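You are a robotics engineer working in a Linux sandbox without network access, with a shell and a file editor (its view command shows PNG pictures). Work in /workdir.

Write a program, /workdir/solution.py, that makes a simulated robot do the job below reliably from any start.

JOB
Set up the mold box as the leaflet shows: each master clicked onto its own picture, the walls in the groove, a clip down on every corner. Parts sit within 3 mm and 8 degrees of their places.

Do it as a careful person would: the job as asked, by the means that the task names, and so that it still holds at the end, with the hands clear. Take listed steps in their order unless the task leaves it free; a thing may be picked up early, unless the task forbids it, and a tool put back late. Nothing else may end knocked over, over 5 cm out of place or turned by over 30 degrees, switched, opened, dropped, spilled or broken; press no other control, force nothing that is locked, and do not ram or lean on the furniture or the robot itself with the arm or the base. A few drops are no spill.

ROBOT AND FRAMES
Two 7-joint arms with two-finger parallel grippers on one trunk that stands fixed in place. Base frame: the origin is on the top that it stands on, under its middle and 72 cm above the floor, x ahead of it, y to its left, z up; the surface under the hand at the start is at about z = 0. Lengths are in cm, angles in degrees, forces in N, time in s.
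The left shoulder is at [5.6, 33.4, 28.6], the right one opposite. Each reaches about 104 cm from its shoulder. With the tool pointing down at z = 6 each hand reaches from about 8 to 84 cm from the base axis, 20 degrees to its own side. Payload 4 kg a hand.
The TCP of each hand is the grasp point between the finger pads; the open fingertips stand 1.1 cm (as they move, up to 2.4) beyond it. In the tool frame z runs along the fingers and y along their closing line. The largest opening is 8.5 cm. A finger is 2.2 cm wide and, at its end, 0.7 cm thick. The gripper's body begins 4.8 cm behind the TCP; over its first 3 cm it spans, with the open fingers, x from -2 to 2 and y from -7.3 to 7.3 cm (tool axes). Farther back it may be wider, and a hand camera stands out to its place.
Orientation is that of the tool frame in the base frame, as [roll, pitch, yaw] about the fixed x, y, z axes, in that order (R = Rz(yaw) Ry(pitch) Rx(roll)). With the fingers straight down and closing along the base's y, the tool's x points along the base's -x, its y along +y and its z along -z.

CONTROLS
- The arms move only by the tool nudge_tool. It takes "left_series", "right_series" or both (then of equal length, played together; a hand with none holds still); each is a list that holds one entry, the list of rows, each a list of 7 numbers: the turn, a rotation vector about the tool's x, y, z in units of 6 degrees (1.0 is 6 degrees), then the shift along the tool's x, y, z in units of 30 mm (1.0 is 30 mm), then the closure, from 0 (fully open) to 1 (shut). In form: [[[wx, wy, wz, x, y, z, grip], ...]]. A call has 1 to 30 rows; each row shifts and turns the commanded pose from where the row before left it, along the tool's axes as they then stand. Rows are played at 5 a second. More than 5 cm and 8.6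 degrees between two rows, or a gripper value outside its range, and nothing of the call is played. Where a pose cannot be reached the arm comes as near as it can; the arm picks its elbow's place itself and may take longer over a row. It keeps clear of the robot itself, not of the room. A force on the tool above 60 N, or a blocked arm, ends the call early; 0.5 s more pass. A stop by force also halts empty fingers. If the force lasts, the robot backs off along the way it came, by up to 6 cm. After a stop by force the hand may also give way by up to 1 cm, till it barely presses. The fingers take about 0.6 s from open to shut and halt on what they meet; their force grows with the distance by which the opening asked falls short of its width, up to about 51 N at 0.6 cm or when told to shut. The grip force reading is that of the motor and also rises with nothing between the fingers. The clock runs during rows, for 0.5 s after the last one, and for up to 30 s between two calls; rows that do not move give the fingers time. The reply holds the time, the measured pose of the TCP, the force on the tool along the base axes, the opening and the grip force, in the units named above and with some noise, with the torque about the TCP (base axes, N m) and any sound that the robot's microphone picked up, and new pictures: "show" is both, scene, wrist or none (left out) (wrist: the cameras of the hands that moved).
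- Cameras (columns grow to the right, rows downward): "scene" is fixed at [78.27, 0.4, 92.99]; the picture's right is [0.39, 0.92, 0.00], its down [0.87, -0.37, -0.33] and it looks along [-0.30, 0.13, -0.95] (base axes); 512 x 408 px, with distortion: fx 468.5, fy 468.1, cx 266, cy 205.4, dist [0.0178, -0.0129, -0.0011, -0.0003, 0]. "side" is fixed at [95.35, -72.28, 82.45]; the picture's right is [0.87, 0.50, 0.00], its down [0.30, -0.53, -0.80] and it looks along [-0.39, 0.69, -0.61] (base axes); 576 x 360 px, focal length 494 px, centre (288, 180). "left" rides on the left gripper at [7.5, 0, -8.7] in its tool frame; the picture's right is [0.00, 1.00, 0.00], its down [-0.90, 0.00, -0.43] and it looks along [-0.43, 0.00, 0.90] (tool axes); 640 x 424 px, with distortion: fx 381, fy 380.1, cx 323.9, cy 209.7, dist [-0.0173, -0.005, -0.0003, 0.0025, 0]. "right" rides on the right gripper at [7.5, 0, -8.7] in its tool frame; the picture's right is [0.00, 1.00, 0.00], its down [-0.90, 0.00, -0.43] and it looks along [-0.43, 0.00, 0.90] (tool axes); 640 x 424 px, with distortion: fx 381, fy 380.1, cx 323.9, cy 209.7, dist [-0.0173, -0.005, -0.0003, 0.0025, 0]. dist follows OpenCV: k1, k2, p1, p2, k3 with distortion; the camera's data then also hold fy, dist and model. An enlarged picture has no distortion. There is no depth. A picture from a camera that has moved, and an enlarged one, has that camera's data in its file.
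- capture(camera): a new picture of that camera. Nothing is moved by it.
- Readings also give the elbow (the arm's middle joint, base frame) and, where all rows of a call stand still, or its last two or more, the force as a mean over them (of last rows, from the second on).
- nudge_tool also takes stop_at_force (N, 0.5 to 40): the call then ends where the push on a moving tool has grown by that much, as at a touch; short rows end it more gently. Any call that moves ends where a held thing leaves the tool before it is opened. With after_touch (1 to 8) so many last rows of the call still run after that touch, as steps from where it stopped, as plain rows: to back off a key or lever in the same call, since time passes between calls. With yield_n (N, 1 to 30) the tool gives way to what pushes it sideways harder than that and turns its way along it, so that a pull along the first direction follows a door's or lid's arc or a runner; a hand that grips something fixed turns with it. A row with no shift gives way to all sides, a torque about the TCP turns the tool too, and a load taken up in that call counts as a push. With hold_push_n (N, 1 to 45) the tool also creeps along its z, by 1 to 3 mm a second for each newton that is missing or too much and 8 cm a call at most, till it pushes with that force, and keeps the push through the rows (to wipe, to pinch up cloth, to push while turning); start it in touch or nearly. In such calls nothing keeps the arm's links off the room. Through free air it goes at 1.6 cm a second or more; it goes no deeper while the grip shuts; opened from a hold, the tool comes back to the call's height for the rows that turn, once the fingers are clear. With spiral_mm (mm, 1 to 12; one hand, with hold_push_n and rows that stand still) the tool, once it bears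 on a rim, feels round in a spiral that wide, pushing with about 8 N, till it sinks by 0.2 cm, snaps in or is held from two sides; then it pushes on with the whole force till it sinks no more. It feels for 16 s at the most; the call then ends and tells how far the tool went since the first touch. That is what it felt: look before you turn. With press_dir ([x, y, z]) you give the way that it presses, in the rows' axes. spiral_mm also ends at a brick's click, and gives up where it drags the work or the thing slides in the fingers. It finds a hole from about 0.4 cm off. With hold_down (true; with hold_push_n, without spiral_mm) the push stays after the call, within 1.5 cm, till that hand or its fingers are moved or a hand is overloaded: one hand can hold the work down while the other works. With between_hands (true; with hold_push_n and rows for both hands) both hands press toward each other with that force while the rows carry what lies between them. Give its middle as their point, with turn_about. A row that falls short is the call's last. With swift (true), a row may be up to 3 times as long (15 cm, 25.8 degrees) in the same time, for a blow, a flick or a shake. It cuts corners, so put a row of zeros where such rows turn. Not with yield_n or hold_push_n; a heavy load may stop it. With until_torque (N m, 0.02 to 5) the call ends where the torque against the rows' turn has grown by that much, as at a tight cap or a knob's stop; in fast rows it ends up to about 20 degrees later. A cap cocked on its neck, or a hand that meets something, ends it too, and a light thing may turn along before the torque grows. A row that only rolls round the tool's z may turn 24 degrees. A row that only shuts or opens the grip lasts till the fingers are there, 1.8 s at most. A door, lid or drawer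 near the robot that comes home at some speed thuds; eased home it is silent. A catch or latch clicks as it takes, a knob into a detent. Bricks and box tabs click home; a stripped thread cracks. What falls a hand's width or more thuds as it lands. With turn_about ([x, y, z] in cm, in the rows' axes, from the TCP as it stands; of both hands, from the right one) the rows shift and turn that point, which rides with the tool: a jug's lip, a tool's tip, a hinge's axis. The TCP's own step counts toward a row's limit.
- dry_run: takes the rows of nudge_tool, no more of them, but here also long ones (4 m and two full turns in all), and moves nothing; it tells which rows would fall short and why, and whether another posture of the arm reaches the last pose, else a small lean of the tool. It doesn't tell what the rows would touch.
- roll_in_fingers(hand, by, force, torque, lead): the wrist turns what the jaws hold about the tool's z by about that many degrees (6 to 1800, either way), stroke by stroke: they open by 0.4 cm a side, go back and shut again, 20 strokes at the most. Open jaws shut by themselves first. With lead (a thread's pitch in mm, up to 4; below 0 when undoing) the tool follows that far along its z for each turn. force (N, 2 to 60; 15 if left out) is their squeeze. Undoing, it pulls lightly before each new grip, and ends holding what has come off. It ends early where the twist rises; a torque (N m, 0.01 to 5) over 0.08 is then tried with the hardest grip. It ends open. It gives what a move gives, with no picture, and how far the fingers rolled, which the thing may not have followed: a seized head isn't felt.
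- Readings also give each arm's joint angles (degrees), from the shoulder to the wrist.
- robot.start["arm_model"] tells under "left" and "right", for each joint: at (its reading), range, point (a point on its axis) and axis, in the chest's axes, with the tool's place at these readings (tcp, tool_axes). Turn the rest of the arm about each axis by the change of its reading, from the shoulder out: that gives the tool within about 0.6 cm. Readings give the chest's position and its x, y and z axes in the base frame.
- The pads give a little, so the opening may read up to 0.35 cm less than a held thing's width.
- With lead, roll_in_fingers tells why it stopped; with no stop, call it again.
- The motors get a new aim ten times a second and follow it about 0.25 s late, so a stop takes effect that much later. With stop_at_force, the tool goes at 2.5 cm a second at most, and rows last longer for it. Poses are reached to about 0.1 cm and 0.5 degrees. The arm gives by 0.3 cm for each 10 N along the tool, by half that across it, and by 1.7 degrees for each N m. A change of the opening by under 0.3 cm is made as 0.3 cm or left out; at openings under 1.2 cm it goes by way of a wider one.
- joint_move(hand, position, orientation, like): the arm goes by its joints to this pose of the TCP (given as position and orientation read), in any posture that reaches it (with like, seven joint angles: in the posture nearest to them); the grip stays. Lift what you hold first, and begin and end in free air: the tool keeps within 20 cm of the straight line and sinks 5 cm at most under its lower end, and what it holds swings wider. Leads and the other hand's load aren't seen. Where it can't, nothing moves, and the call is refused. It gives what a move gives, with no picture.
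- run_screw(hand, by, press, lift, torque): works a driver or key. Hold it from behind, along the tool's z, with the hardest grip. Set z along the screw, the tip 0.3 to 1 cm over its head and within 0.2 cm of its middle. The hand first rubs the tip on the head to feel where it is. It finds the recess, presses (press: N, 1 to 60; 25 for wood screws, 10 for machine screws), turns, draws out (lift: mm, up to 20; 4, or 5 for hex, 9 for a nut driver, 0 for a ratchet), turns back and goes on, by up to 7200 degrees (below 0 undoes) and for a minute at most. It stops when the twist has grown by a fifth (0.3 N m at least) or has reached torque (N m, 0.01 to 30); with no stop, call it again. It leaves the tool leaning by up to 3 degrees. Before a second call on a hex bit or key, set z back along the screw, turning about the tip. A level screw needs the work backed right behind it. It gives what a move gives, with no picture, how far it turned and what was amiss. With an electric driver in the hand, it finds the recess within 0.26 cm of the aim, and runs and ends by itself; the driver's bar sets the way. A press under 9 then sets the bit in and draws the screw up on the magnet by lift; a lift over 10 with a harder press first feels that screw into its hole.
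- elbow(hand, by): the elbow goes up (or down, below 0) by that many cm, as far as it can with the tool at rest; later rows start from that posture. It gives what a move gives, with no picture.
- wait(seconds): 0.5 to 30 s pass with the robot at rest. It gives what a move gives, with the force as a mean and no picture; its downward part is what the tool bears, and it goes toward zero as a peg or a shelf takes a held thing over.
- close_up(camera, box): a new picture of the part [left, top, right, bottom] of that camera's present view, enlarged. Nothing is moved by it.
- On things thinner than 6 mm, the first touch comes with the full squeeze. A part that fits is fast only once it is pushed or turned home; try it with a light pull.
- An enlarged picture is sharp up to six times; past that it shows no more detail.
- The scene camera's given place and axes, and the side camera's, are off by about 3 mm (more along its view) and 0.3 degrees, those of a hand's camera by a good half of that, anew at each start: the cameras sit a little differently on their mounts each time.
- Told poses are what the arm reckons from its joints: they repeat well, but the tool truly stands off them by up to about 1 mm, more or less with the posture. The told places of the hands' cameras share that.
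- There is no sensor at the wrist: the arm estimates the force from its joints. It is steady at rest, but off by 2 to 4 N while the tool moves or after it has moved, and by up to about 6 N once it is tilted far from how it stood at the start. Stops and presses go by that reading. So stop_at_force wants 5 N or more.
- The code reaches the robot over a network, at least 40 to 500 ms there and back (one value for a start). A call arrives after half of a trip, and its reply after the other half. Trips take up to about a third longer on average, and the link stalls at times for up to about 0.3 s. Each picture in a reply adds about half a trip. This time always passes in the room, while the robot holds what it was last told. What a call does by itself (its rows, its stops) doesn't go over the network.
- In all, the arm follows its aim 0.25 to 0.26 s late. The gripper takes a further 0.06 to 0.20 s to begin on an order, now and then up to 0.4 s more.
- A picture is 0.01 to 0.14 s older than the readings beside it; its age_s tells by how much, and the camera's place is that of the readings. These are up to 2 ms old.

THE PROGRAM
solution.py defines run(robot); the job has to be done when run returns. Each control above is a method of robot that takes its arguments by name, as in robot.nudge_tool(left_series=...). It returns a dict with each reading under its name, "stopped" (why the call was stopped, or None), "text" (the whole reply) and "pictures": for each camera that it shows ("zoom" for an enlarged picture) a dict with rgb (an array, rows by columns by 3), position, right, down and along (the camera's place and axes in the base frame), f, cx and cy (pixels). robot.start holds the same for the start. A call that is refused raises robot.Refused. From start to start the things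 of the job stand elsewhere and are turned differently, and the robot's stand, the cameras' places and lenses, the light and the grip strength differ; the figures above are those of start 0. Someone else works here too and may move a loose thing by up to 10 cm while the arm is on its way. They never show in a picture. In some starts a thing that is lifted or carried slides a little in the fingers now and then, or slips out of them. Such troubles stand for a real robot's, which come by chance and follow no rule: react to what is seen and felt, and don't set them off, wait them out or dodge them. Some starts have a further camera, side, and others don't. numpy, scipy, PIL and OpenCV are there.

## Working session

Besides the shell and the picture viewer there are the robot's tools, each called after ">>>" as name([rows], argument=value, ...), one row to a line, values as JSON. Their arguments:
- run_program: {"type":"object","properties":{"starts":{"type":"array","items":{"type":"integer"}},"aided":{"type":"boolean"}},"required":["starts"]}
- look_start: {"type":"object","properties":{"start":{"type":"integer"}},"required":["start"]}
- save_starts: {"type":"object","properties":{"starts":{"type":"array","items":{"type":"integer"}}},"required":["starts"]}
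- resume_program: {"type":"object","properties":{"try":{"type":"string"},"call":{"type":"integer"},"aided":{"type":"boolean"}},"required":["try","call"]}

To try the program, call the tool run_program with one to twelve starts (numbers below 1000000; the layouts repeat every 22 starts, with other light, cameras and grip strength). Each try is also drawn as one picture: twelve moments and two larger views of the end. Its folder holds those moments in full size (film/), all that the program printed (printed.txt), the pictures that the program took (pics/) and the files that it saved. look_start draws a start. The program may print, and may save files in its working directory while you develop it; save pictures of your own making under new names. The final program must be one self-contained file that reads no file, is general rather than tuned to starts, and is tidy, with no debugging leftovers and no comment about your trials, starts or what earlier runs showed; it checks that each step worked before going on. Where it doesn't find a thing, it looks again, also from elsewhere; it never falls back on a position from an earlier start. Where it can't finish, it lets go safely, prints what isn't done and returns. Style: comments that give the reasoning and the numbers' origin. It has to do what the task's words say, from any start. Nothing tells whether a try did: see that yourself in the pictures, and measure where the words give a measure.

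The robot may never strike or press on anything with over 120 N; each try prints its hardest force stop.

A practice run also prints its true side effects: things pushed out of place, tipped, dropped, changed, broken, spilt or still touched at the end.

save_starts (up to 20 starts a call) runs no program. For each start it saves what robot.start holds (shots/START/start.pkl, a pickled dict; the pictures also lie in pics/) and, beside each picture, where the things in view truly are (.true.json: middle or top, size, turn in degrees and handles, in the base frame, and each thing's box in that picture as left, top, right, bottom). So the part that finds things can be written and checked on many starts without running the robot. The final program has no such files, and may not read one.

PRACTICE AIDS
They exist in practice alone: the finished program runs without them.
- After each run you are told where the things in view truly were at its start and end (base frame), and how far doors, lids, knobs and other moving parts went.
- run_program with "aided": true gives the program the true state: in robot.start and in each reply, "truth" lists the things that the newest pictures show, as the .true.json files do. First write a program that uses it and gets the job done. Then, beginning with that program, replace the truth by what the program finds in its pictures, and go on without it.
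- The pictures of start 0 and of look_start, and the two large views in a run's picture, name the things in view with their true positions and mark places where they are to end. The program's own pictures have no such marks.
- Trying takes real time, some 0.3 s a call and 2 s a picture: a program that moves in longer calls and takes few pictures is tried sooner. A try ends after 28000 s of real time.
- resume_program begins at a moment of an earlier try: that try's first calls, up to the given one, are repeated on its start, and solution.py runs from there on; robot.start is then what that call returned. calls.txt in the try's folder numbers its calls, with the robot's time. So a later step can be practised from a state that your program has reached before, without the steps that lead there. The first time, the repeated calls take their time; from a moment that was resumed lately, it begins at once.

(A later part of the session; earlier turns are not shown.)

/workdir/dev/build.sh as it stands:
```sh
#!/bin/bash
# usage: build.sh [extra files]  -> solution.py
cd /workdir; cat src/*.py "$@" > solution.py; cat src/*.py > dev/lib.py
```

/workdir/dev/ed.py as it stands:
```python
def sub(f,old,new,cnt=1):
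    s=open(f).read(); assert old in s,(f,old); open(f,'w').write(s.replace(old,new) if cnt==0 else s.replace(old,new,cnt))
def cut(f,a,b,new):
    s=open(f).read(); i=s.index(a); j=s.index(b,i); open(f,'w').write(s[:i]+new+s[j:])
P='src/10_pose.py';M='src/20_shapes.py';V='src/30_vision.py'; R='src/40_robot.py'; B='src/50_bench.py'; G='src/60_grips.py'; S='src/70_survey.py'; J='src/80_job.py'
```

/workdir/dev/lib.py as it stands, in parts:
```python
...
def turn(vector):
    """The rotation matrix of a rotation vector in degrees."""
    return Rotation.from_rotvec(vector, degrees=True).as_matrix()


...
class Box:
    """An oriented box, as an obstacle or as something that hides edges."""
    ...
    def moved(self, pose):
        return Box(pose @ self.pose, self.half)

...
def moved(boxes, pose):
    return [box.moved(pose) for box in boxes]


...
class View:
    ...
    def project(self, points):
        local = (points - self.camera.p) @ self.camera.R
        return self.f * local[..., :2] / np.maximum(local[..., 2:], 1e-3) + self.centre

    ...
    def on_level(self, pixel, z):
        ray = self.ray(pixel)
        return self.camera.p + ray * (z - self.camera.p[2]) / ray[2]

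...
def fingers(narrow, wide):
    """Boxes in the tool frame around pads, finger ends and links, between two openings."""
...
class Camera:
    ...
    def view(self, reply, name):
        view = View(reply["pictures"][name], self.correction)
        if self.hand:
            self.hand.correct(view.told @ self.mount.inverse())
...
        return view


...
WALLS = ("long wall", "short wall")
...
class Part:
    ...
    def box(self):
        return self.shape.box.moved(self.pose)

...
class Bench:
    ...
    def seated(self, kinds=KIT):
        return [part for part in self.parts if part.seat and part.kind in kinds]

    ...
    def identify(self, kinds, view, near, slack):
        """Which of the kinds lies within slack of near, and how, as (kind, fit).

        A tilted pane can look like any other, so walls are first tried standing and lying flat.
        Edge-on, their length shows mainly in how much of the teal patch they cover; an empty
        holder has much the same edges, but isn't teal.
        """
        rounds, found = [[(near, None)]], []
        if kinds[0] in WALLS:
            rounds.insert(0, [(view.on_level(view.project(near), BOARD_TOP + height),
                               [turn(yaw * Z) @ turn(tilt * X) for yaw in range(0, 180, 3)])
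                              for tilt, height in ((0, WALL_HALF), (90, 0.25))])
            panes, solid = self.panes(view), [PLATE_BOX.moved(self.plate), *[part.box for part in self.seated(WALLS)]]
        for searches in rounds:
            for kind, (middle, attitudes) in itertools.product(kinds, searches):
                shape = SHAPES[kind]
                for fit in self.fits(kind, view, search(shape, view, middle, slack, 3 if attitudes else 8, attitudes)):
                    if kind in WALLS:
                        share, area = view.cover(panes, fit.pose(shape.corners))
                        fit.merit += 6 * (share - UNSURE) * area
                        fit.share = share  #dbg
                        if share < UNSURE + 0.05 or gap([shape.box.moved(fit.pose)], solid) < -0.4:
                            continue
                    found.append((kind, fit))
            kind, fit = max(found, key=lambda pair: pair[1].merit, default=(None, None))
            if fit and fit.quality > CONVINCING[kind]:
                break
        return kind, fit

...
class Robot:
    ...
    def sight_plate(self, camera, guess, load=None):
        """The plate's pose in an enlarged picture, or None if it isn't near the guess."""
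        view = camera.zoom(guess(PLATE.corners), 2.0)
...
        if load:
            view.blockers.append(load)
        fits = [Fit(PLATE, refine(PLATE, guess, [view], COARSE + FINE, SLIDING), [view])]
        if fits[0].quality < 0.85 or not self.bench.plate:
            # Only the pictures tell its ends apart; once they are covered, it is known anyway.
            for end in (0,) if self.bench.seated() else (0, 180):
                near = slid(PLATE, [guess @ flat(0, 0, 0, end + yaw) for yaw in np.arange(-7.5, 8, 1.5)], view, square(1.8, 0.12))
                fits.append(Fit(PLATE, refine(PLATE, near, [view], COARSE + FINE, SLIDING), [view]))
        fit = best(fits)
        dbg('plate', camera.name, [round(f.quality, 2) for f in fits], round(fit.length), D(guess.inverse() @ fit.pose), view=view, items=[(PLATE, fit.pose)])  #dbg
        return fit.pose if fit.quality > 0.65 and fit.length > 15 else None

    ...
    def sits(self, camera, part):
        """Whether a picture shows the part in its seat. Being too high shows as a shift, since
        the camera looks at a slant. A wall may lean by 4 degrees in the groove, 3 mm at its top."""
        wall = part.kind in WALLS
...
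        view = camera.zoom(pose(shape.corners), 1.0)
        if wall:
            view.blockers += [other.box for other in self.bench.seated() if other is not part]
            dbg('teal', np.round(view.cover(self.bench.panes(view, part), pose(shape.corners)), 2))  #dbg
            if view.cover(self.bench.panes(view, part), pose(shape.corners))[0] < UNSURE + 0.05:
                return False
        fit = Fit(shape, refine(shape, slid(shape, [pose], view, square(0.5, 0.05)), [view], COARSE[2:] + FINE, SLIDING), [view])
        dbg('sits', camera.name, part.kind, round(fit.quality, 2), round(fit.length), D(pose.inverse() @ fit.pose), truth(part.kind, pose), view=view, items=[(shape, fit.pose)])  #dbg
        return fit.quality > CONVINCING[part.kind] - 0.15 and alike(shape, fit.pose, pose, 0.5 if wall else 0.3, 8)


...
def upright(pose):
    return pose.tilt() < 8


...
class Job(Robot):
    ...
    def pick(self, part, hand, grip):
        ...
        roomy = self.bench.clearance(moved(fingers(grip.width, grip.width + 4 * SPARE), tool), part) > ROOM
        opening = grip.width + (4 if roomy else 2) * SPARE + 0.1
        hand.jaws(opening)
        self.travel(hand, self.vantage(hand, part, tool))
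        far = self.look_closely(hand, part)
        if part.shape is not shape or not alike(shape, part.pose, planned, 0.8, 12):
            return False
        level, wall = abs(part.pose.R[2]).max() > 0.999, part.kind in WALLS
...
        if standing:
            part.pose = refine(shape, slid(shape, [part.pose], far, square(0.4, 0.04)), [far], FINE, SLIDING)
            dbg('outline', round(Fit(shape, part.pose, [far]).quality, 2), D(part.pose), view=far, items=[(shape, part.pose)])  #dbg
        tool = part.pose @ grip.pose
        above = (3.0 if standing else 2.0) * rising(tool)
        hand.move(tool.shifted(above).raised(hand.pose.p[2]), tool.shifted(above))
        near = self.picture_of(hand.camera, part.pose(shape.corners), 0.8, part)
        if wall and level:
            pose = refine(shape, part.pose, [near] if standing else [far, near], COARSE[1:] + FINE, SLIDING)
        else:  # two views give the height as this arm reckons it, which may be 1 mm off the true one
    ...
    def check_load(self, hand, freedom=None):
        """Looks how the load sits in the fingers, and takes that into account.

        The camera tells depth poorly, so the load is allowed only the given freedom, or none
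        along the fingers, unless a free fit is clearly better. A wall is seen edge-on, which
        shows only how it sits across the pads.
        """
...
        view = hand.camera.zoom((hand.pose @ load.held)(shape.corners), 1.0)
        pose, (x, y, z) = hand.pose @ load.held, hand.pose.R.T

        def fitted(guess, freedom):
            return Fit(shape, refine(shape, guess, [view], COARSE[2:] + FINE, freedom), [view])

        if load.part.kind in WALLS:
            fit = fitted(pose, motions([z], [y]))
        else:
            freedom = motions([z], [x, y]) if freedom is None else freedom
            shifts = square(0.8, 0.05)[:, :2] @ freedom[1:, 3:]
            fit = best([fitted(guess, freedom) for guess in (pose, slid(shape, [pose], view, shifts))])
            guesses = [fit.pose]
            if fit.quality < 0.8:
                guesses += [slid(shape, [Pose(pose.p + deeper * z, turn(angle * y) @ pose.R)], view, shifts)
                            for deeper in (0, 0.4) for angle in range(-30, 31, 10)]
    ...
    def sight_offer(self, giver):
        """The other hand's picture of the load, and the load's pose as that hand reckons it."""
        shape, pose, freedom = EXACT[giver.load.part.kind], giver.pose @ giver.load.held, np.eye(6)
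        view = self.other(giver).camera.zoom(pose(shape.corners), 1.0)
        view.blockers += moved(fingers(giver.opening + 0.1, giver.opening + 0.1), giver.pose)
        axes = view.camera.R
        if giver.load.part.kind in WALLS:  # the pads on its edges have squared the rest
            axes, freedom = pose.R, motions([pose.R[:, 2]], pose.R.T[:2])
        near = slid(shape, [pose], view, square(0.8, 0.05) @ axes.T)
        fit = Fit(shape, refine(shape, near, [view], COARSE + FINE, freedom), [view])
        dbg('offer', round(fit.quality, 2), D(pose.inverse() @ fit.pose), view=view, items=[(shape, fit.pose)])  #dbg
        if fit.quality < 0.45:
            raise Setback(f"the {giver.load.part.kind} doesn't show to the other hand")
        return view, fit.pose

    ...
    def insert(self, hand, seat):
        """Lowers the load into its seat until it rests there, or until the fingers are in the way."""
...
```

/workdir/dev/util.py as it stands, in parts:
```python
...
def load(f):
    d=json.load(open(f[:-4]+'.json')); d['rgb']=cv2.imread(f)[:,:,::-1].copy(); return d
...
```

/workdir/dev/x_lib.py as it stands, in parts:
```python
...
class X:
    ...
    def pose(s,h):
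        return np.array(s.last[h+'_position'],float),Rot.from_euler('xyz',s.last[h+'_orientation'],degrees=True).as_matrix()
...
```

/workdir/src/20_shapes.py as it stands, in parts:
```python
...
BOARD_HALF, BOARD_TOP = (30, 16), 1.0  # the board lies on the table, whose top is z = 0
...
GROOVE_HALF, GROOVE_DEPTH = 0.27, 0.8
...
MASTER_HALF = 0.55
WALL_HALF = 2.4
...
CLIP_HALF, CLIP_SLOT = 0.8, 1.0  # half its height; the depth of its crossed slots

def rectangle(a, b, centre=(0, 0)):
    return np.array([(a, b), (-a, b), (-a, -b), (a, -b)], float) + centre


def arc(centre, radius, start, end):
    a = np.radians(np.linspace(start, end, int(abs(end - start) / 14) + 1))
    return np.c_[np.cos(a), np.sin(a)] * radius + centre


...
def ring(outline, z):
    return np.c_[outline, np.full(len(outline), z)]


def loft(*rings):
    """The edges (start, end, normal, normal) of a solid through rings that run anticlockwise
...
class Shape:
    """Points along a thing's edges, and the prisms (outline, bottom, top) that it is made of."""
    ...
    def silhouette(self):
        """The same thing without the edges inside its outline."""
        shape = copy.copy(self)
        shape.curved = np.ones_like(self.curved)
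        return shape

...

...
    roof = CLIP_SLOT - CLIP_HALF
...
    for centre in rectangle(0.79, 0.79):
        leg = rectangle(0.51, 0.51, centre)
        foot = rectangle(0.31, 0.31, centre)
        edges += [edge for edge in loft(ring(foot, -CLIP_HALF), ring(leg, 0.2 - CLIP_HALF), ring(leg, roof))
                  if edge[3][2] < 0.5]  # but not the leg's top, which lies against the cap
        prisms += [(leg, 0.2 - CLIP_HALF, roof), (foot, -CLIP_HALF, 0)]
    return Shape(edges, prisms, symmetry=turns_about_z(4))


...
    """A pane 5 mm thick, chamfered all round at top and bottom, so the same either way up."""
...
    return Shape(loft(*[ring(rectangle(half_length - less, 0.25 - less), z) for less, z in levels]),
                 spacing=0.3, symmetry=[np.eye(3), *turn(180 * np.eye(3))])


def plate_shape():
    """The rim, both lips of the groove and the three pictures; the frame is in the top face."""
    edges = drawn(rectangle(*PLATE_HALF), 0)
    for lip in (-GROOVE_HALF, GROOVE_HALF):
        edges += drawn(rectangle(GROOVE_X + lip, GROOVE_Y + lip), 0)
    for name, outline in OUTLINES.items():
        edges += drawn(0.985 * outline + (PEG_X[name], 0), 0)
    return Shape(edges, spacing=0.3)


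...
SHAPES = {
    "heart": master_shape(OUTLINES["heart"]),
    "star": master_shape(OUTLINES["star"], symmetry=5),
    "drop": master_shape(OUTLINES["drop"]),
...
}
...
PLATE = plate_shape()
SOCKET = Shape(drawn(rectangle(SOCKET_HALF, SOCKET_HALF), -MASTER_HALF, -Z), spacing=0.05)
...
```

```bash
cd /workdir; cat > /tmp/e.py <<'EOF'
from ed import *
cut(M,'def clip_shape():','    for centre in rectangle(0.79','''def clip_shape(shoulder):
    """A square cap on four chamfered legs. The shoulder is its profile, as (half width, z)."""
    roof = CLIP_SLOT - CLIP_HALF
    edges = loft(*[ring(rectangle(half, half), z) for half, z in [(1.3, roof), *shoulder]])
    prisms = [(rectangle(1.27, 1.27), roof, CLIP_HALF - 0.04)]
''')
cut(M,'def wall_shape(','def plate_shape','''def wall_shape(half_length, sunk=0.0):
    """A pane 5 mm thick, chamfered all round at top and bottom, so the same either way up."""
    levels = [(0, sunk - WALL_HALF)] if sunk else [(0.14, -WALL_HALF), (0, 0.15 - WALL_HALF)]
    levels += [(0, WALL_HALF - 0.15), (0.14, WALL_HALF)]
    return Shape(loft(*[ring(rectangle(half_length - less, 0.25 - less), z) for less, z in levels]),
                 spacing=0.3, symmetry=[np.eye(3), *turn(180 * np.eye(3))])


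''')
sub(M,'''    "clip": clip_shape(),
    "long wall": wall_shape(6.25),
    "short wall": wall_shape(3.95),
}
''','''    "clip": clip_shape([(1.26, CLIP_HALF - 0.04)]),  # from afar its rounded edges look sharp
    **{kind: wall_shape(half) for kind, half in WALL_LENGTHS.items()},
}
# For measuring from close by. Edges that show through a wall would mislead.
EXACT = {**SHAPES, "clip": clip_shape(arc((1.12, CLIP_HALF - 0.18), 0.18, 0, 90)),
         **{kind: SHAPES[kind].silhouette() for kind in WALL_LENGTHS}}
IN_SEAT = {**EXACT, **{kind: wall_shape(half, GROOVE_DEPTH).silhouette() for kind, half in WALL_LENGTHS.items()}}
''')
sub(M,'WALL_HALF = 2.4\n','WALL_HALF = 2.4\nWALL_LENGTHS = {"long wall": 6.25, "short wall": 3.95}  # half of each\n')
sub(R,'''            view.blockers = moved(fingers(self.hand.opening, self.hand.opening), self.hand.pose)
''','''            # The pads overlap what they hold by about 1 mm each.
            view.blockers = moved(fingers(self.hand.opening - 0.25 * (self.hand.opening > 1), self.hand.opening), self.hand.pose)
''')
sub(S,'pose, shape = part.pose, part.shape.silhouette() if wall else part.shape','pose, shape = part.pose, IN_SEAT[part.kind]')
sub(S,'''        view.blockers += [part.shape.box.moved(guess @ part.seat) for part in self.bench.seated()]
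''','''        # A little wider than the parts, since the groove's lips hardly show beside a wall.
        view.blockers += [Box(guess @ part.seat, part.shape.box.half + 0.08) for part in self.bench.seated()]
''')
sub(J,'''        standing = wall and upright(part.pose)
        if standing:
            shape = shape.silhouette()
''','''        shape, standing = EXACT[part.kind], wall and upright(part.pose)
        if standing:
''')
sub(J,'load, shape = hand.load, hand.load.part.shape\n','load, shape = hand.load, EXACT[hand.load.part.kind]\n')
sub(J,'''            shape = shape.silhouette()
            fit = fitted(pose''','''            fit = fitted(pose''')
sub(J,'shape, pose, freedom = giver.load.part.shape, giver','shape, pose, freedom = EXACT[giver.load.part.kind], giver')
sub(J,'shape, axes, freedom = shape.silhouette(), pose.R, motions','axes, freedom = pose.R, motions')
EOF
PYTHONPATH=dev python /tmp/e.py; dev/build.sh dev/debug.py; dev/both t11; python - <<'EOF'
import cv2,numpy as np
a,b=cv2.imread('/workdir/view/a.png'),cv2.imread('/workdir/view/b.png'); w=max(a.shape[1],b.shape[1])
cv2.imwrite('/workdir/view/a.png',np.vstack([np.pad(x,((0,0),(0,w-x.shape[1]),(0,0))) for x in (a,b)]))
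EOF
```

```text
runs/011_start40 clip 0.85 0.27 13 0
runs/012_start42 clip 0.7 0.04 0 0
runs/012_start46 clip 0.75 0.16 0 0
runs/012_start50 clip 0.84 0.46 20 0
runs/013_start54 clip 0.61 0.56 116 90
runs/013_start65 clip 0.74 0.18 90 90
clip 48 ok 0.9375 q [0.61 0.76 0.81] e [0.07 0.21 0.56]
runs/012_start43 clip 0.73 0.14 0 0
runs/012_start43 clip 0.73 0.15 90 90
runs/012_start49 clip 0.75 0.07 0 0
runs/012_start49 clip 0.71 0.13 90 90
runs/013_start57 clip 0.86 0.41 21 0
runs/013_start57 clip 0.73 0.23 90 90
runs/013_start61 clip 0.63 0.49 111 90
clip 44 ok 0.9545454545454546 q [0.63 0.74 0.8 ] e [0.08 0.19 0.49]
```

View /workdir/view/a.png

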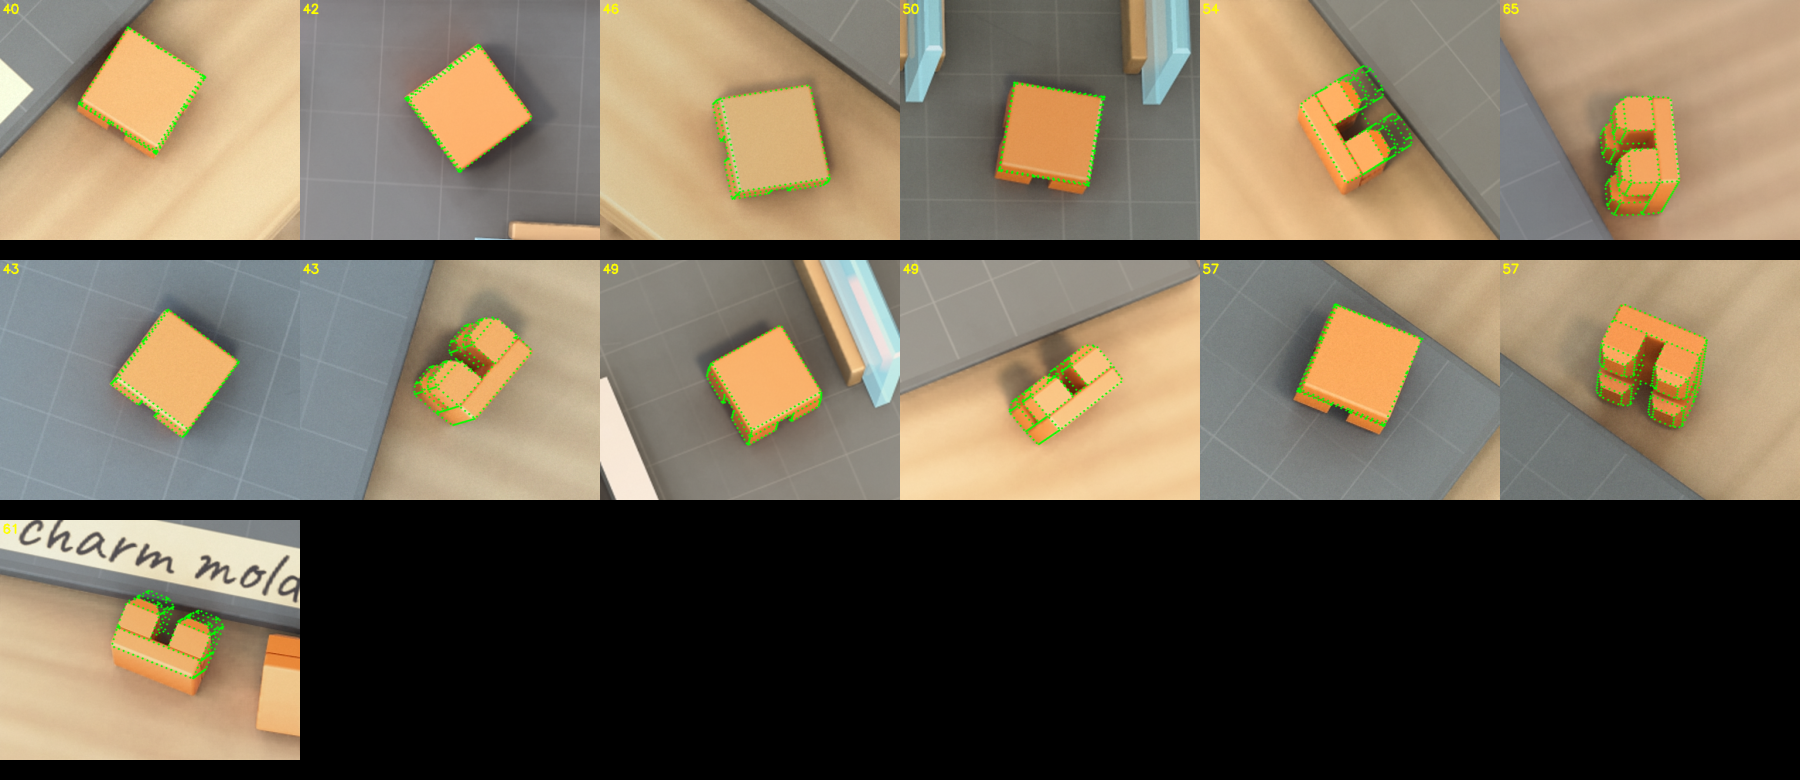

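```bash
cd /workdir; cat > /tmp/e.py <<'EOF'
from ed import *
sub(M,'clip_shape([(1.26, CLIP_HALF - 0.04)])','clip_shape([(1.28, CLIP_HALF - 0.03)])')
sub(B,'''        rounds, found = [[(near, None)]], []
        if kinds[0] in WALLS:
            rounds.insert(0, [(view.on_level(view.project(near), BOARD_TOP + height),
                               [turn(yaw * Z) @ turn(tilt * X) for yaw in range(0, 180, 3)])
                              for tilt, height in ((0, WALL_HALF), (90, 0.25))])
''','''        def lying(tilt, yaws):
            return [turn(yaw * Z) @ turn(tilt * X) for yaw in yaws]

        found = []
        rounds = [[(near, None), *[(near, lying(tilt, range(0, 360, 8))) for tilt in (0, 90, 180)]]]
        if kinds[0] in WALLS:
            rounds = [[(view.on_level(view.project(near), BOARD_TOP + height), lying(tilt, range(0, 180, 3)))
                       for tilt, height in ((0, WALL_HALF), (90, 0.25))], [(near, None)]]
''')
sub(B,"3 if attitudes else 8, attitudes","2 + (kind in WALLS) if attitudes else 8, attitudes")
EOF
PYTHONPATH=dev python /tmp/e.py; dev/build.sh dev/debug.py; time dev/both t11
```

```text
runs/013_start65 clip 0.75 0.18 90 90
clip 48 ok 1.0 q [0.75 0.78 0.82] e [0.06 0.17 0.32]
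runs/012_start43 clip 0.75 0.1 0 0
runs/012_start49 clip 0.74 0.13 90 90
runs/013_start57 clip 0.75 0.2 90 90
clip 44 ok 1.0 q [0.74 0.79 0.82] e [0.07 0.16 0.22]
real	2m16.330s
user	4m10.673s
sys	0m6.946s
```

>>> run_program(starts=[17,6,13,4], aided=true)

```text
start 17: the program ran to its end; ended at 196 s after 75 calls; force stops 0; side effects: none; picture: runs/020_start17/film.png
truly, at the start (base frame, cm): long wall middle [29.3, -13.8, 3.4], turned 45.0 degrees; long wall middle [24.4, -8.8, 3.4], turned 45.0 degrees; short wall middle [49.1, 15.2, 3.4], turned 135.0 degrees; short wall middle [54.1, 20.2, 3.4], turned 135.0 degrees; corner clip middle [51.8, 6.4, 1.8], turned 171.0 degrees; corner clip middle [57.5, -8.5, 1.4], turned -43.0 degrees; corner clip middle [54.2, -11.4, 1.3], turned -145.0 degrees; corner clip middle [40.4, 11.9, 1.8], turned -146.0 degrees; heart master middle [20.0, -8.0, 1.6], turned -158.0 degrees; star master middle [42.9, -23.3, 0.6], turned -163.0 degrees; drop master middle [27.3, 3.2, 1.6], turned -151.0 degrees; mold box leaflet middle [25.5, 27.2, 13.3], turned 45.0 degrees; mold base plate middle [42.4, 0.0, 2.0], turned 45.0 degrees; mold kit board middle [41.7, 0.7, 1.2], turned 45.0 degrees
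truly, at the end (base frame, cm): long wall middle [29.3, -13.8, 3.4], turned 45.0 degrees; long wall middle [24.4, -8.8, 3.4], turned 45.0 degrees; short wall middle [49.1, 15.2, 3.4], turned 135.0 degrees; short wall middle [54.1, 20.2, 3.4], turned 135.0 degrees; corner clip middle [51.8, 6.4, 1.8], turned 171.0 degrees; corner clip middle [57.5, -8.5, 1.4], turned -43.0 degrees; corner clip middle [54.2, -11.4, 1.3], turned -145.0 degrees; corner clip middle [40.4, 11.9, 1.8], turned -146.0 degrees; heart master middle [20.0, -8.0, 1.6], turned -158.0 degrees; star master middle [42.9, -23.3, 0.6], turned -163.0 degrees; drop master middle [27.3, 3.2, 1.6], turned -151.0 degrees; mold box leaflet middle [25.5, 27.2, 13.3], turned 45.0 degrees
Setback: the plate has moved
Setback: the plate has moved
Setback: the plate has moved
Setback: the plate has moved
Setback: the plate has moved
Setback: the plate has moved
Not done: star, heart, drop, long wall, long wall, short wall, short wall, clip, clip, clip, clip

start 6: the program ran to its end; ended at 164 s after 74 calls; force stops 0; side effects: none; picture: runs/020_start6/film.png
truly, at the start (base frame, cm): long wall middle [29.3, -13.8, 3.4], turned 45.0 degrees; long wall middle [24.4, -8.8, 3.4], turned 45.0 degrees; short wall middle [49.1, 15.2, 3.4], turned 135.0 degrees; short wall middle [54.1, 20.2, 3.4], turned 135.0 degrees; corner clip middle [55.6, 14.1, 1.8], turned -56.0 degrees; corner clip middle [53.8, 5.7, 1.8], turned -172.0 degrees; corner clip middle [27.9, 5.2, 1.8], turned -7.0 degrees; corner clip middle [67.7, 16.9, 1.8], turned -117.0 degrees; heart master middle [50.2, -14.8, 1.0], turned -1.0 degrees; star master middle [39.9, 19.1, 1.6], turned -85.0 degrees; drop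 master middle [18.2, -8.4, 1.6], turned -123.0 degrees; mold box leaflet middle [20.0, 21.9, 13.3], turned 42.0 degrees; mold base plate middle [42.4, 0.0, 2.0], turned 45.0 degrees; mold kit board middle [41.7, 0.7, 1.2], turned 45.0 degrees
truly, at the end (base frame, cm): long wall middle [29.3, -13.8, 3.4], turned 45.0 degrees; long wall middle [24.4, -8.8, 3.4], turned 45.0 degrees; short wall middle [49.1, 15.2, 3.4], turned 135.0 degrees; short wall middle [54.1, 20.2, 3.4], turned 135.0 degrees; corner clip middle [55.6, 14.1, 1.8], turned -56.0 degrees; corner clip middle [53.8, 5.7, 1.8], turned -172.0 degrees; corner clip middle [27.9, 5.2, 1.8], turned -7.0 degrees; corner clip middle [67.7, 16.9, 1.8], turned -117.0 degrees; heart master middle [50.2, -14.8, 1.0], turned -1.0 degrees; star master middle [39.9, 19.1, 1.6], turned -85.0 degrees; drop master middle [18.2, -8.4, 1.6], turned -123.0 degrees; mold box leaflet middle [20.0, 21.9, 13.3], turned 42.0 degrees
Setback: the plate has moved
Setback: the plate has moved
Setback: the plate has moved
Setback: the plate has moved
Setback: the plate has moved
Setback: the plate has moved
Not done: star, heart, drop, long wall, long wall, short wall, short wall, clip, clip, clip, clip

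start 13: the program ran to its end; ended at 752 s after 466 calls; force stops 0; side effects: none; picture: runs/020_start13/film.png
truly, at the start (base frame, cm): long wall middle [50.5, -9.0, 3.4], turned 90.0 degrees; long wall middle [43.5, -9.0, 3.4], turned 90.0 degrees; short wall middle [44.0, 25.5, 3.4], turned 180.0 degrees; short wall middle [44.0, 32.5, 3.4], turned 180.0 degrees; corner clip middle [66.5, -1.3, 0.8], turned 178.0 degrees; corner clip middle [60.9, 37.5, 1.8], turned 15.0 degrees; corner clip middle [33.9, 26.8, 1.8], turned 52.0 degrees; corner clip middle [38.2, 42.0, 1.3], turned 76.0 degrees; heart master middle [36.4, 6.3, 1.6], turned 134.0 degrees; star master middle [39.3, 0.7, 1.6], turned 38.0 degrees; drop master middle [47.2, -11.0, 1.6], turned 9.0 degrees; mold base plate middle [50.0, 10.0, 2.0], turned 90.0 degrees; mold kit board middle [49.0, 10.0, 1.2], turned 90.0 degrees; mold box leaflet middle [18.7, 0.9, 13.3], turned 93.0 degrees
truly, at the end (base frame, cm): long wall middle [46.1, 10.5, 4.0], turned 91.0 degrees; long wall middle [54.6, 10.7, 4.0], turned 91.0 degrees; short wall middle [50.5, 4.6, 4.0], turned -179.0 degrees; short wall middle [50.2, 16.6, 4.0], turned -179.0 degrees; corner clip middle [54.7, 4.7, 6.2], turned 91.0 degrees; corner clip middle [45.9, 16.5, 6.2], turned 3.0 degrees; corner clip middle [46.2, 4.5, 6.2], turned -88.0 degrees; corner clip middle [54.5, 16.7, 6.2], turned -180.0 degrees; heart master middle [50.5, 6.9, 3.0], turned 91.0 degrees; star master middle [50.2, 10.6, 3.0], turned 92.0 degrees; drop master middle [50.2, 14.3, 3.0], turned 91.0 degrees
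Setback: the star has moved
Setback: the plate isn't where it was
Setback: the plate isn't where it was

start 4: the program ran to its end; ended at 600 s after 233 calls; force stops 0; side effects: none; picture: runs/020_start4/film.png
truly, at the start (base frame, cm): long wall middle [50.5, -9.0, 3.4], turned 90.0 degrees; long wall middle [43.5, -9.0, 3.4], turned 90.0 degrees; short wall middle [44.0, 25.5, 3.4], turned 180.0 degrees; short wall middle [44.0, 32.5, 3.4], turned 180.0 degrees; corner clip middle [55.1, 22.4, 1.8], turned -85.0 degrees; corner clip middle [36.6, 20.0, 1.8], turned 16.0 degrees; corner clip middle [66.8, 6.9, 1.3], turned -36.0 degrees; corner clip middle [64.2, 17.2, 1.8], turned 151.0 degrees; heart master middle [34.3, -10.6, 1.6], turned -59.0 degrees; star master middle [41.2, 5.3, 1.6], turned 104.0 degrees; drop master middle [39.9, -9.0, 1.6], turned 88.0 degrees; mold base plate middle [50.0, 10.0, 2.0], turned 90.0 degrees; mold kit board middle [49.0, 10.0, 1.2], turned 90.0 degrees; mold box leaflet middle [16.4, 2.7, 13.3], turned 89.0 degrees
truly, at the end (base frame, cm): long wall middle [50.5, -9.0, 3.4], turned 90.0 degrees; long wall middle [43.5, -9.0, 3.4], turned 90.0 degrees; short wall middle [44.0, 25.5, 3.4], turned -180.0 degrees; short wall middle [44.0, 32.5, 3.4], turned -180.0 degrees; corner clip middle [55.1, 22.4, 1.8], turned -85.0 degrees; corner clip middle [36.6, 20.0, 1.8], turned 16.0 degrees; corner clip middle [66.8, 6.9, 1.3], turned -36.0 degrees; corner clip middle [64.2, 17.2, 1.8], turned 151.0 degrees; heart master middle [49.8, 6.2, 3.0], turned 90.0 degrees; star master middle [49.6, 9.9, 3.0], turned 90.0 degrees; drop master middle [38.0, 4.3, 1.6], turned 90.0 degrees
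Setback: the plate has moved
Setback: the plate has moved
Setback: no drop can be taken
Setback: no drop can be taken
Setback: no drop can be taken
Setback: the drop has turned in the fingers
Not done: drop, long wall, long wall, short wall, short wall, clip, clip, clip, clip
```

```bash
cd /workdir; head -9 runs/020_start17/log.txt | cut -c1-170; head -5 runs/020_start6/log.txt | cut -c1-170; head -12 runs/020_start4/log.txt | cut -c1-170; python dev/odd.py 020_start4 020_start13 | grep -v " spot "; dev/m 3 600 020_start17:1,2,4 020_start6:2 020_start4:1,2
```

```text
#6 17s plate scene [(0.86), (0.86), (0.73)] 158 <0.00 -0.23 0.00|0.0 0.0 -2.7> [o001]
#9 27s plate left [(0.58), (0.94), (0.81)] 154 <-0.62 0.06 0.00|0.0 0.0 -0.2> [o002]
#14 39s calibrated <-0.03 -0.06 0.06|-0.0 0.0 -0.0> <42.03 0.03 2.40|0.0 0.0 45.0> 0.5765255693456871 
#14 39s SETBACK the plate has moved [(8.5, ), (8.5, )] 
#18 50s plate scene [(0.55), (0.85), (0.71)] 158 <0.69 -0.09 0.00|0.0 0.0 -0.3> [o003]
#21 57s plate left [(0.56), (0.92), (0.79)] 154 <-0.67 0.04 0.00|0.0 0.0 0.2> [o004]
#26 68s calibrated <-0.02 -0.03 0.05|0.1 0.1 -0.1> <42.03 0.01 2.40|0.0 0.0 45.1> 0.5838877384496434 
#26 68s SETBACK the plate has moved [(8.5, ), (8.5, )] 
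#29 77s plate scene [(0.54), (0.85), (0.71)] 158 <0.71 -0.08 0.00|0.0 0.0 -0.3> [o005]
#6 13s plate scene [(0.9), (0.9), (0.78)] 159 <0.04 -0.18 0.00|0.0 0.0 -3.2> [o001]
#9 21s plate left [(0.31), (0.59), (0.55)] 156 <0.19 -1.13 0.00|0.0 0.0 0.3> [o002]
#14 31s calibrated <-0.09 -0.03 -0.36|-0.1 0.0 0.0> <41.87 0.46 2.40|0.0 0.0 45.1> 0.3557088388311462 
#14 31s SETBACK the plate has moved [(8.52, ), (8.52, )] 
#17 39s plate scene [(0.9)] 159 <0.03 0.04 0.00|0.0 0.0 -0.3> [o003]
#5 10s plate scene [(0.3), (0.99), (0.86)] 159 <-0.34 0.15 0.00|0.0 0.0 -0.0> [o001]
#8 19s plate left [(0.21), (0.47), (0.45)] 159 <-0.49 0.45 0.00|0.0 0.0 -0.2> [o002]
#13 29s calibrated <0.16 -0.27 0.37|-0.2 0.1 0.1> <50.63 9.91 2.40|0.0 0.0 89.8> 0.5470905340002253 
#13 29s SETBACK the plate has moved [(8.53, ), (8.53, )] 
#16 37s plate scene [(0.99)] 159 <0.15 -0.01 0.00|0.0 0.0 0.2> [o003]
#19 42s plate left [(0.4), (0.46), (0.46)] 158 <-0.48 0.42 0.00|0.0 0.0 179.8> [o004]
#24 52s calibrated <0.13 -0.08 0.10|-0.0 0.0 -0.0> <50.28 9.94 2.40|0.0 0.0 89.8> 0.40919739124585786 
#24 52s SETBACK the plate has moved [(8.53, ), (8.53, )] 
#28 63s plate scene [(0.55), (0.99), (0.86)] 159 <0.12 -0.36 0.00|0.0 0.0 0.2> [o005]
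#31 69s plate left [(0.39), (0.47), (0.46)] 158 <-0.21 0.41 0.00|0.0 0.0 -0.1> [o006]
#36 79s calibrated <0.16 -0.29 0.36|-0.2 0.1 -0.0> <50.12 9.90 2.40|0.0 0.0 89.9> 0.9808346374530056 
#39 90s plate right [(0.51), (0.51), (0.45)] 158 <-0.01 -0.11 0.00|0.0 0.0 0.1> [o007]
== 020_start4
#8 19s plate left [(0.21), (0.47), (0.45)] 159 <-0.49 0.45 0.00|0.0 0.0 -0.2> [o002]
#13 29s SETBACK the plate has moved [(8.53, ), (8.53, )]
#19 42s plate left [(0.4), (0.46), (0.46)] 158 <-0.48 0.42 0.00|0.0 0.0 179.8> [o004]
#24 52s SETBACK the plate has moved [(8.53, ), (8.53, )]
#31 69s plate left [(0.39), (0.47), (0.46)] 158 <-0.21 0.41 0.00|0.0 0.0 -0.1> [o006]
#39 90s plate right [(0.51), (0.51), (0.45)] 158 <-0.01 -0.11 0.00|0.0 0.0 0.1> [o007]
#147 315s lowered heart 0.4 [ 2.5 -0.1  1.4] [ 0.12  0.44 -0.04] <0.02 -0.12 0.00|0.3 0.2 -0.1>
#148 332s spiral 0.01 [0.8 2.5 8.6] <-0.20 0.12 0.00|0.4 -0.0 -0.7> the left tool went since the first touch: [-0.31, -0.02, -0.38]
#164 359s sight right drop ((0.98), 1, <43.75 -9.21 2.36|98.9 -27.7 -118.1>, <0.51 -1.35 0.61|29.9 2.6 -105.9>) TRUE [39.9, -9.0, 1.6] y88.0 t0 [o057]
#164 359s SETBACK no drop can be taken [(0.0, ), (8.53, )]
#176 395s sight scene drop ((0.79), 1, <43.73 -8.35 2.41|85.6 -26.7 -123.0>, <-0.49 -0.71 0.04|-5.5 -8.6 3.3>) TRUE [39.9, -9.0, 1.6] y88.0 t0 [o067]
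#176 395s SETBACK no drop can be taken [(0.0, ), (8.53, )]
#186 395s sight scene drop ((0.94), 1, <43.24 -10.23 2.36|90.4 -20.1 -130.7>, <1.24 1.44 0.43|-0.0 -0.4 -9.8>) TRUE [39.9, -9.0, 1.6] y88.0 t0 [o077]
#188 475s sight left drop ((0.9), 1, <43.39 -9.19 2.08|0.0 90.0 -0.0>, <-0.24 -1.04 -0.23|-169.4 36.8 30.9>) TRUE [39.9, -9.0, 1.6] y88.0 t0 [o078]
#188 475s SETBACK no drop can be taken [(0.0, ), (8.53, )]
#200 511s sight scene drop ((0.62), 1, <44.13 -8.99 2.21|1.7 -70.1 -2.7>, <-0.14 0.19 0.74|4.1 -160.1 -0.9>) TRUE [39.9, -9.0, 1.6] y88.0 t0 [o088]
#226 582s load 0.53 <-0.01 -0.01 0.00|-0.0 0.0 0.0> 2.15 TRUE [39.9, -9.0, 1.6] y88.0 t0 <40.11 -9.08 1.52|0.1 -0.1 88.3> [o107]
#226 582s SETBACK the drop has turned in the fingers [(2.15, ), (8.53, )]
#230 592s rested drop <0.01 0.01 0.04|0.1 0.2 -0.0> TRUE [38.0, 4.3, 1.6] y90.0 t0
press [22, 24] low [0.07, 0.4]
== 020_start13
#16 42s plate right [(0.35), (0.46), (0.43)] 159 <0.12 0.43 0.00|0.0 0.0 -0.1> [o003]
#46 109s near 0.22 <39.48 0.51 1.58|-0.0 0.0 -33.6> <0.01 0.01 0.03|0.0 0.0 -0.0> [o019]
#46 109s SETBACK the star has moved [(4.72, ), (8.5, )]
#55 116s sight scene star ((0.48), 1, <40.17 1.89 2.51|82.1 -8.7 11.1>, <-0.18 1.54 0.96|82.9 15.7 38.5>) TRUE [36.2, -7.2, 1.6] y41.0 t0 [o026]
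#104 204s plate left [(0.57), (0.89)] 119 <0.55 0.11 0.00|0.0 0.0 0.2> [o041]
#138 254s plate left [(0.68), (0.96)] 87 <-0.03 -0.42 0.00|0.0 0.0 1.7> [o048]
#255 434s plate left [(0.79), (0.79)] 56 <-0.06 -0.07 0.00|0.0 0.0 0.1> [o076]
#276 470s plate left [(0.77), (0.77)] 34 <-0.01 -0.06 0.00|0.0 0.0 0.0> [o083]
#277 470s sits left short wall 0.87 14 <0.45 -0.03 0.00|0.0 0.0 -0.0> TRUE [50.2, 16.5, 4.0] y-179.0 t0 [o084]
#296 497s SETBACK the plate isnt where it was [(3.64, ), (8.5, )]
#303 506s teal [ 0.53 12.78]
#321 534s plan clip right 1.17 grip <0.00 0.00 2.30|127.3 -127.3 0.0> 2.6 twists 104 222 leans 0 0
#344 571s SETBACK the plate isnt where it was [(0.0, ), (3.57, )]
#352 584s teal [ 0.47 12.71]
#353 584s teal [0.53 8.23]
#369 607s plan clip left 1.48 grip <0.00 0.00 2.30|0.0 180.0 0.0> 2.6 twists 207 122 leans 0 0
#404 656s plan clip left 1.95 grip <0.00 1.99 1.15|90.7 -90.7 52.4> 2.6 twists 200 36 leans 30 40
#420 690s rested clip <0.01 -0.03 -0.02|-0.1 0.2 0.5> TRUE [53.7, 25.2, 2.1] y91.0 t20
#458 743s teal [ 0.48 12.15]
#459 743s teal [0.53 7.97]
press [25, 28, 28, 18, 19, 17, 18] low [0.13, 0.11, 0.04, -0.0, 0.06, 0.01, -0.02, 0.29, 0.25, 0.26, 0.27]
```

View /workdir/view/a.png

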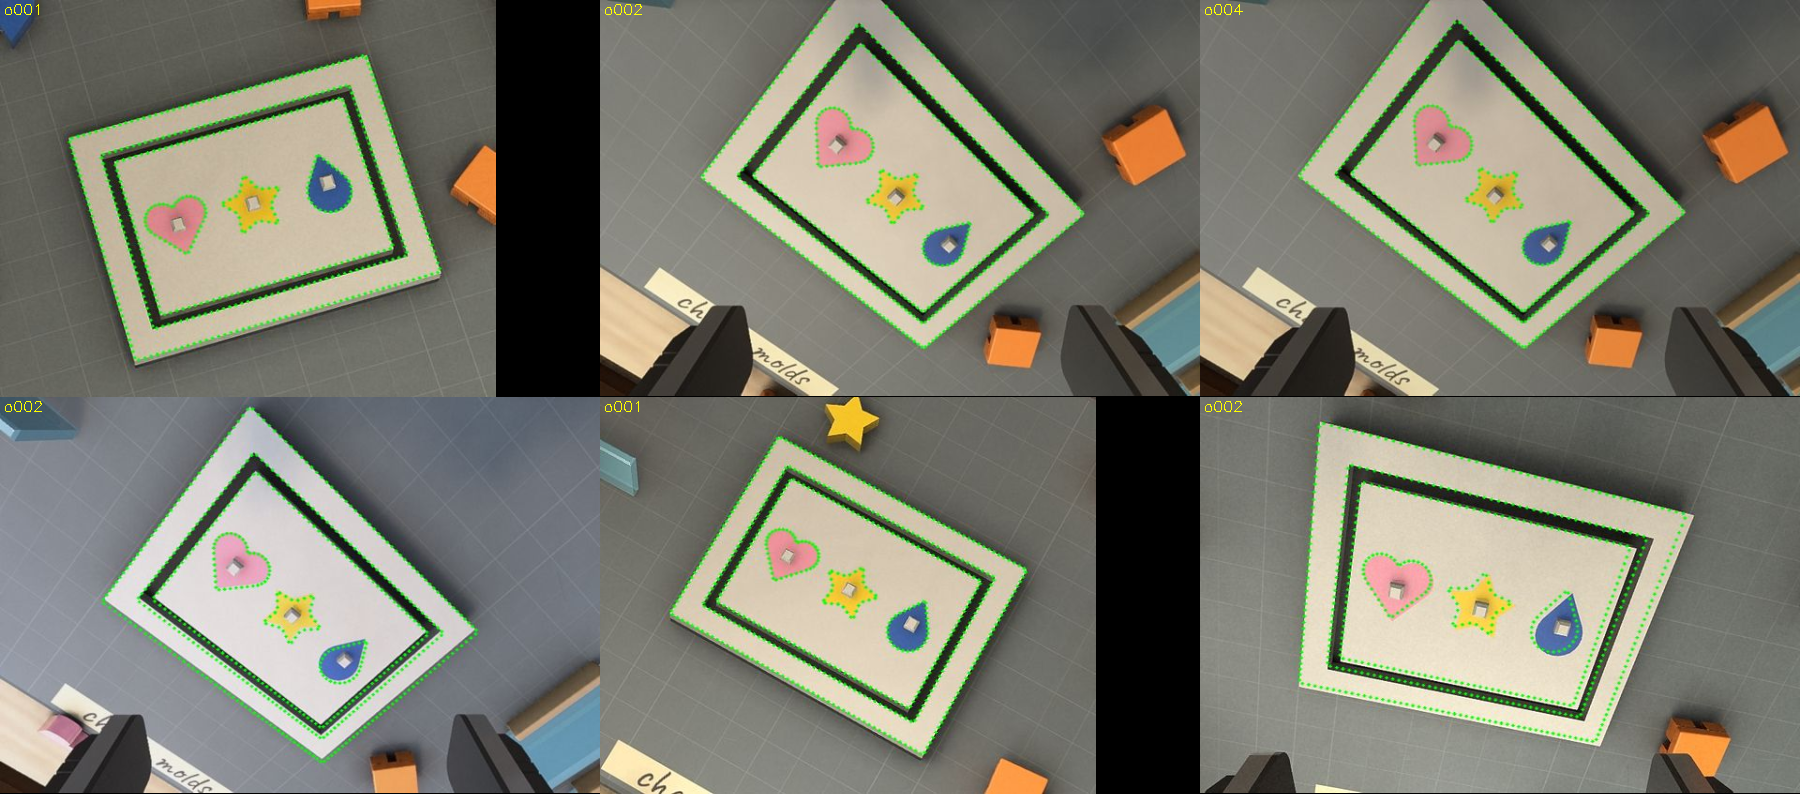

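```bash
cd /workdir; grep -B2 "SETBACK the plate" runs/020_start13/log.txt | cut -c1-150; grep -E "spot.*drop" runs/020_start4/log.txt | cut -c1-170 | head -5; grep -B6 "drop has turned" runs/020_start4/log.txt | cut -c1-150;  dev/m 3 600 020_start4:107,106 020_start13:$(grep -B1 "SETBACK the plate" runs/020_start13/log.txt | grep -o 'o[0-9][0-9][0-9]' | tr -d o | sed 's/^0*//' | paste -sd,),84
```

```text
#293 494s lowered clip 0.29 [ 0.6 -2.1 -0.1] [0.33 0.06 0.05] <-0.00 -0.06 -0.00|0.3 0.1 0.0>  
#296 497s plate left [(1.0)] 9 <0.00 0.00 0.00|0.0 0.0 -0.0> [o090]
#296 497s SETBACK the plate isnt where it was [(3.64, ), (8.5, )] 
--
#341 567s lowered clip 0.25 [1.4 0.1 1.2] [ 0.    0.22 -0.16] <0.06 0.04 -0.00|0.2 -0.3 0.0>  
#344 571s plate right [(1.0)] 8 <0.03 0.00 0.00|0.0 0.0 -0.1> [o107]
#344 571s SETBACK the plate isnt where it was [(0.0, ), (3.57, )] 
#61 109s spot scene [50.4 13.9  2. ] (drop, (0.65), 16, <50.32 13.80 3.71|104.5 -105.1 -27.0>, TRUE [39.9, -9.0, 1.6] y88.0 t0) [o020]
#69 109s spot scene [26.1 -3.5  2. ] (drop, (0.41), 13, <24.79 -2.81 0.55|-0.0 -0.0 -150.8>, TRUE [39.9, -9.0, 1.6] y88.0 t0) [o028]
#71 109s spot scene [42.8 -4.6  2. ] (drop, (0.92), 4, <43.64 -4.17 2.37|89.4 -21.6 -128.4>, TRUE [39.9, -9.0, 1.6] y88.0 t0) [o030]
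#79 109s spot side [50.4 14.1  2. ] (drop, (0.64), 14, <50.63 12.91 3.77|-73.3 74.9 122.6>, TRUE [39.9, -9.0, 1.6] y88.0 t0) [o037]
#80 109s spot side [40.1 -8.8  2. ] (drop, (0.86), 6, <40.03 -8.83 1.55|-0.0 -0.0 88.0>, TRUE [39.9, -9.0, 1.6] y88.0 t0) [o038]
#218 511s plan drop left 0.9 grip <0.00 -0.40 2.33|127.3 -127.3 0.0> 2.16 twists 229 204 leans 0 0 
#221 576s sight left drop ((0.9), 1, <40.12 -9.11 1.55|0.0 0.0 88.1>, <-0.24 -0.09 0.00|0.0 -0.0 -0.0>) TRUE [39.9, -9.0, 1.6] y88.0 t0 [o105]
#223 578s near 0.9 <40.12 -9.12 1.55|0.0 0.0 88.2> <-0.01 -0.00 -0.00|-0.0 0.0 0.2> [o106]
#225 582s gripped 2.15 2.16 41.1 [0.7 0.4 1.8] 
#226 582s load0 0.53 0.52 
#226 582s load 0.53 <-0.01 -0.01 0.00|-0.0 0.0 0.0> 2.15 TRUE [39.9, -9.0, 1.6] y88.0 t0 <40.11 -9.08 1.52|0.1 -0.1 88.3> [o107]
#226 582s SETBACK the drop has turned in the fingers [(2.15, ), (8.53, )] 
```

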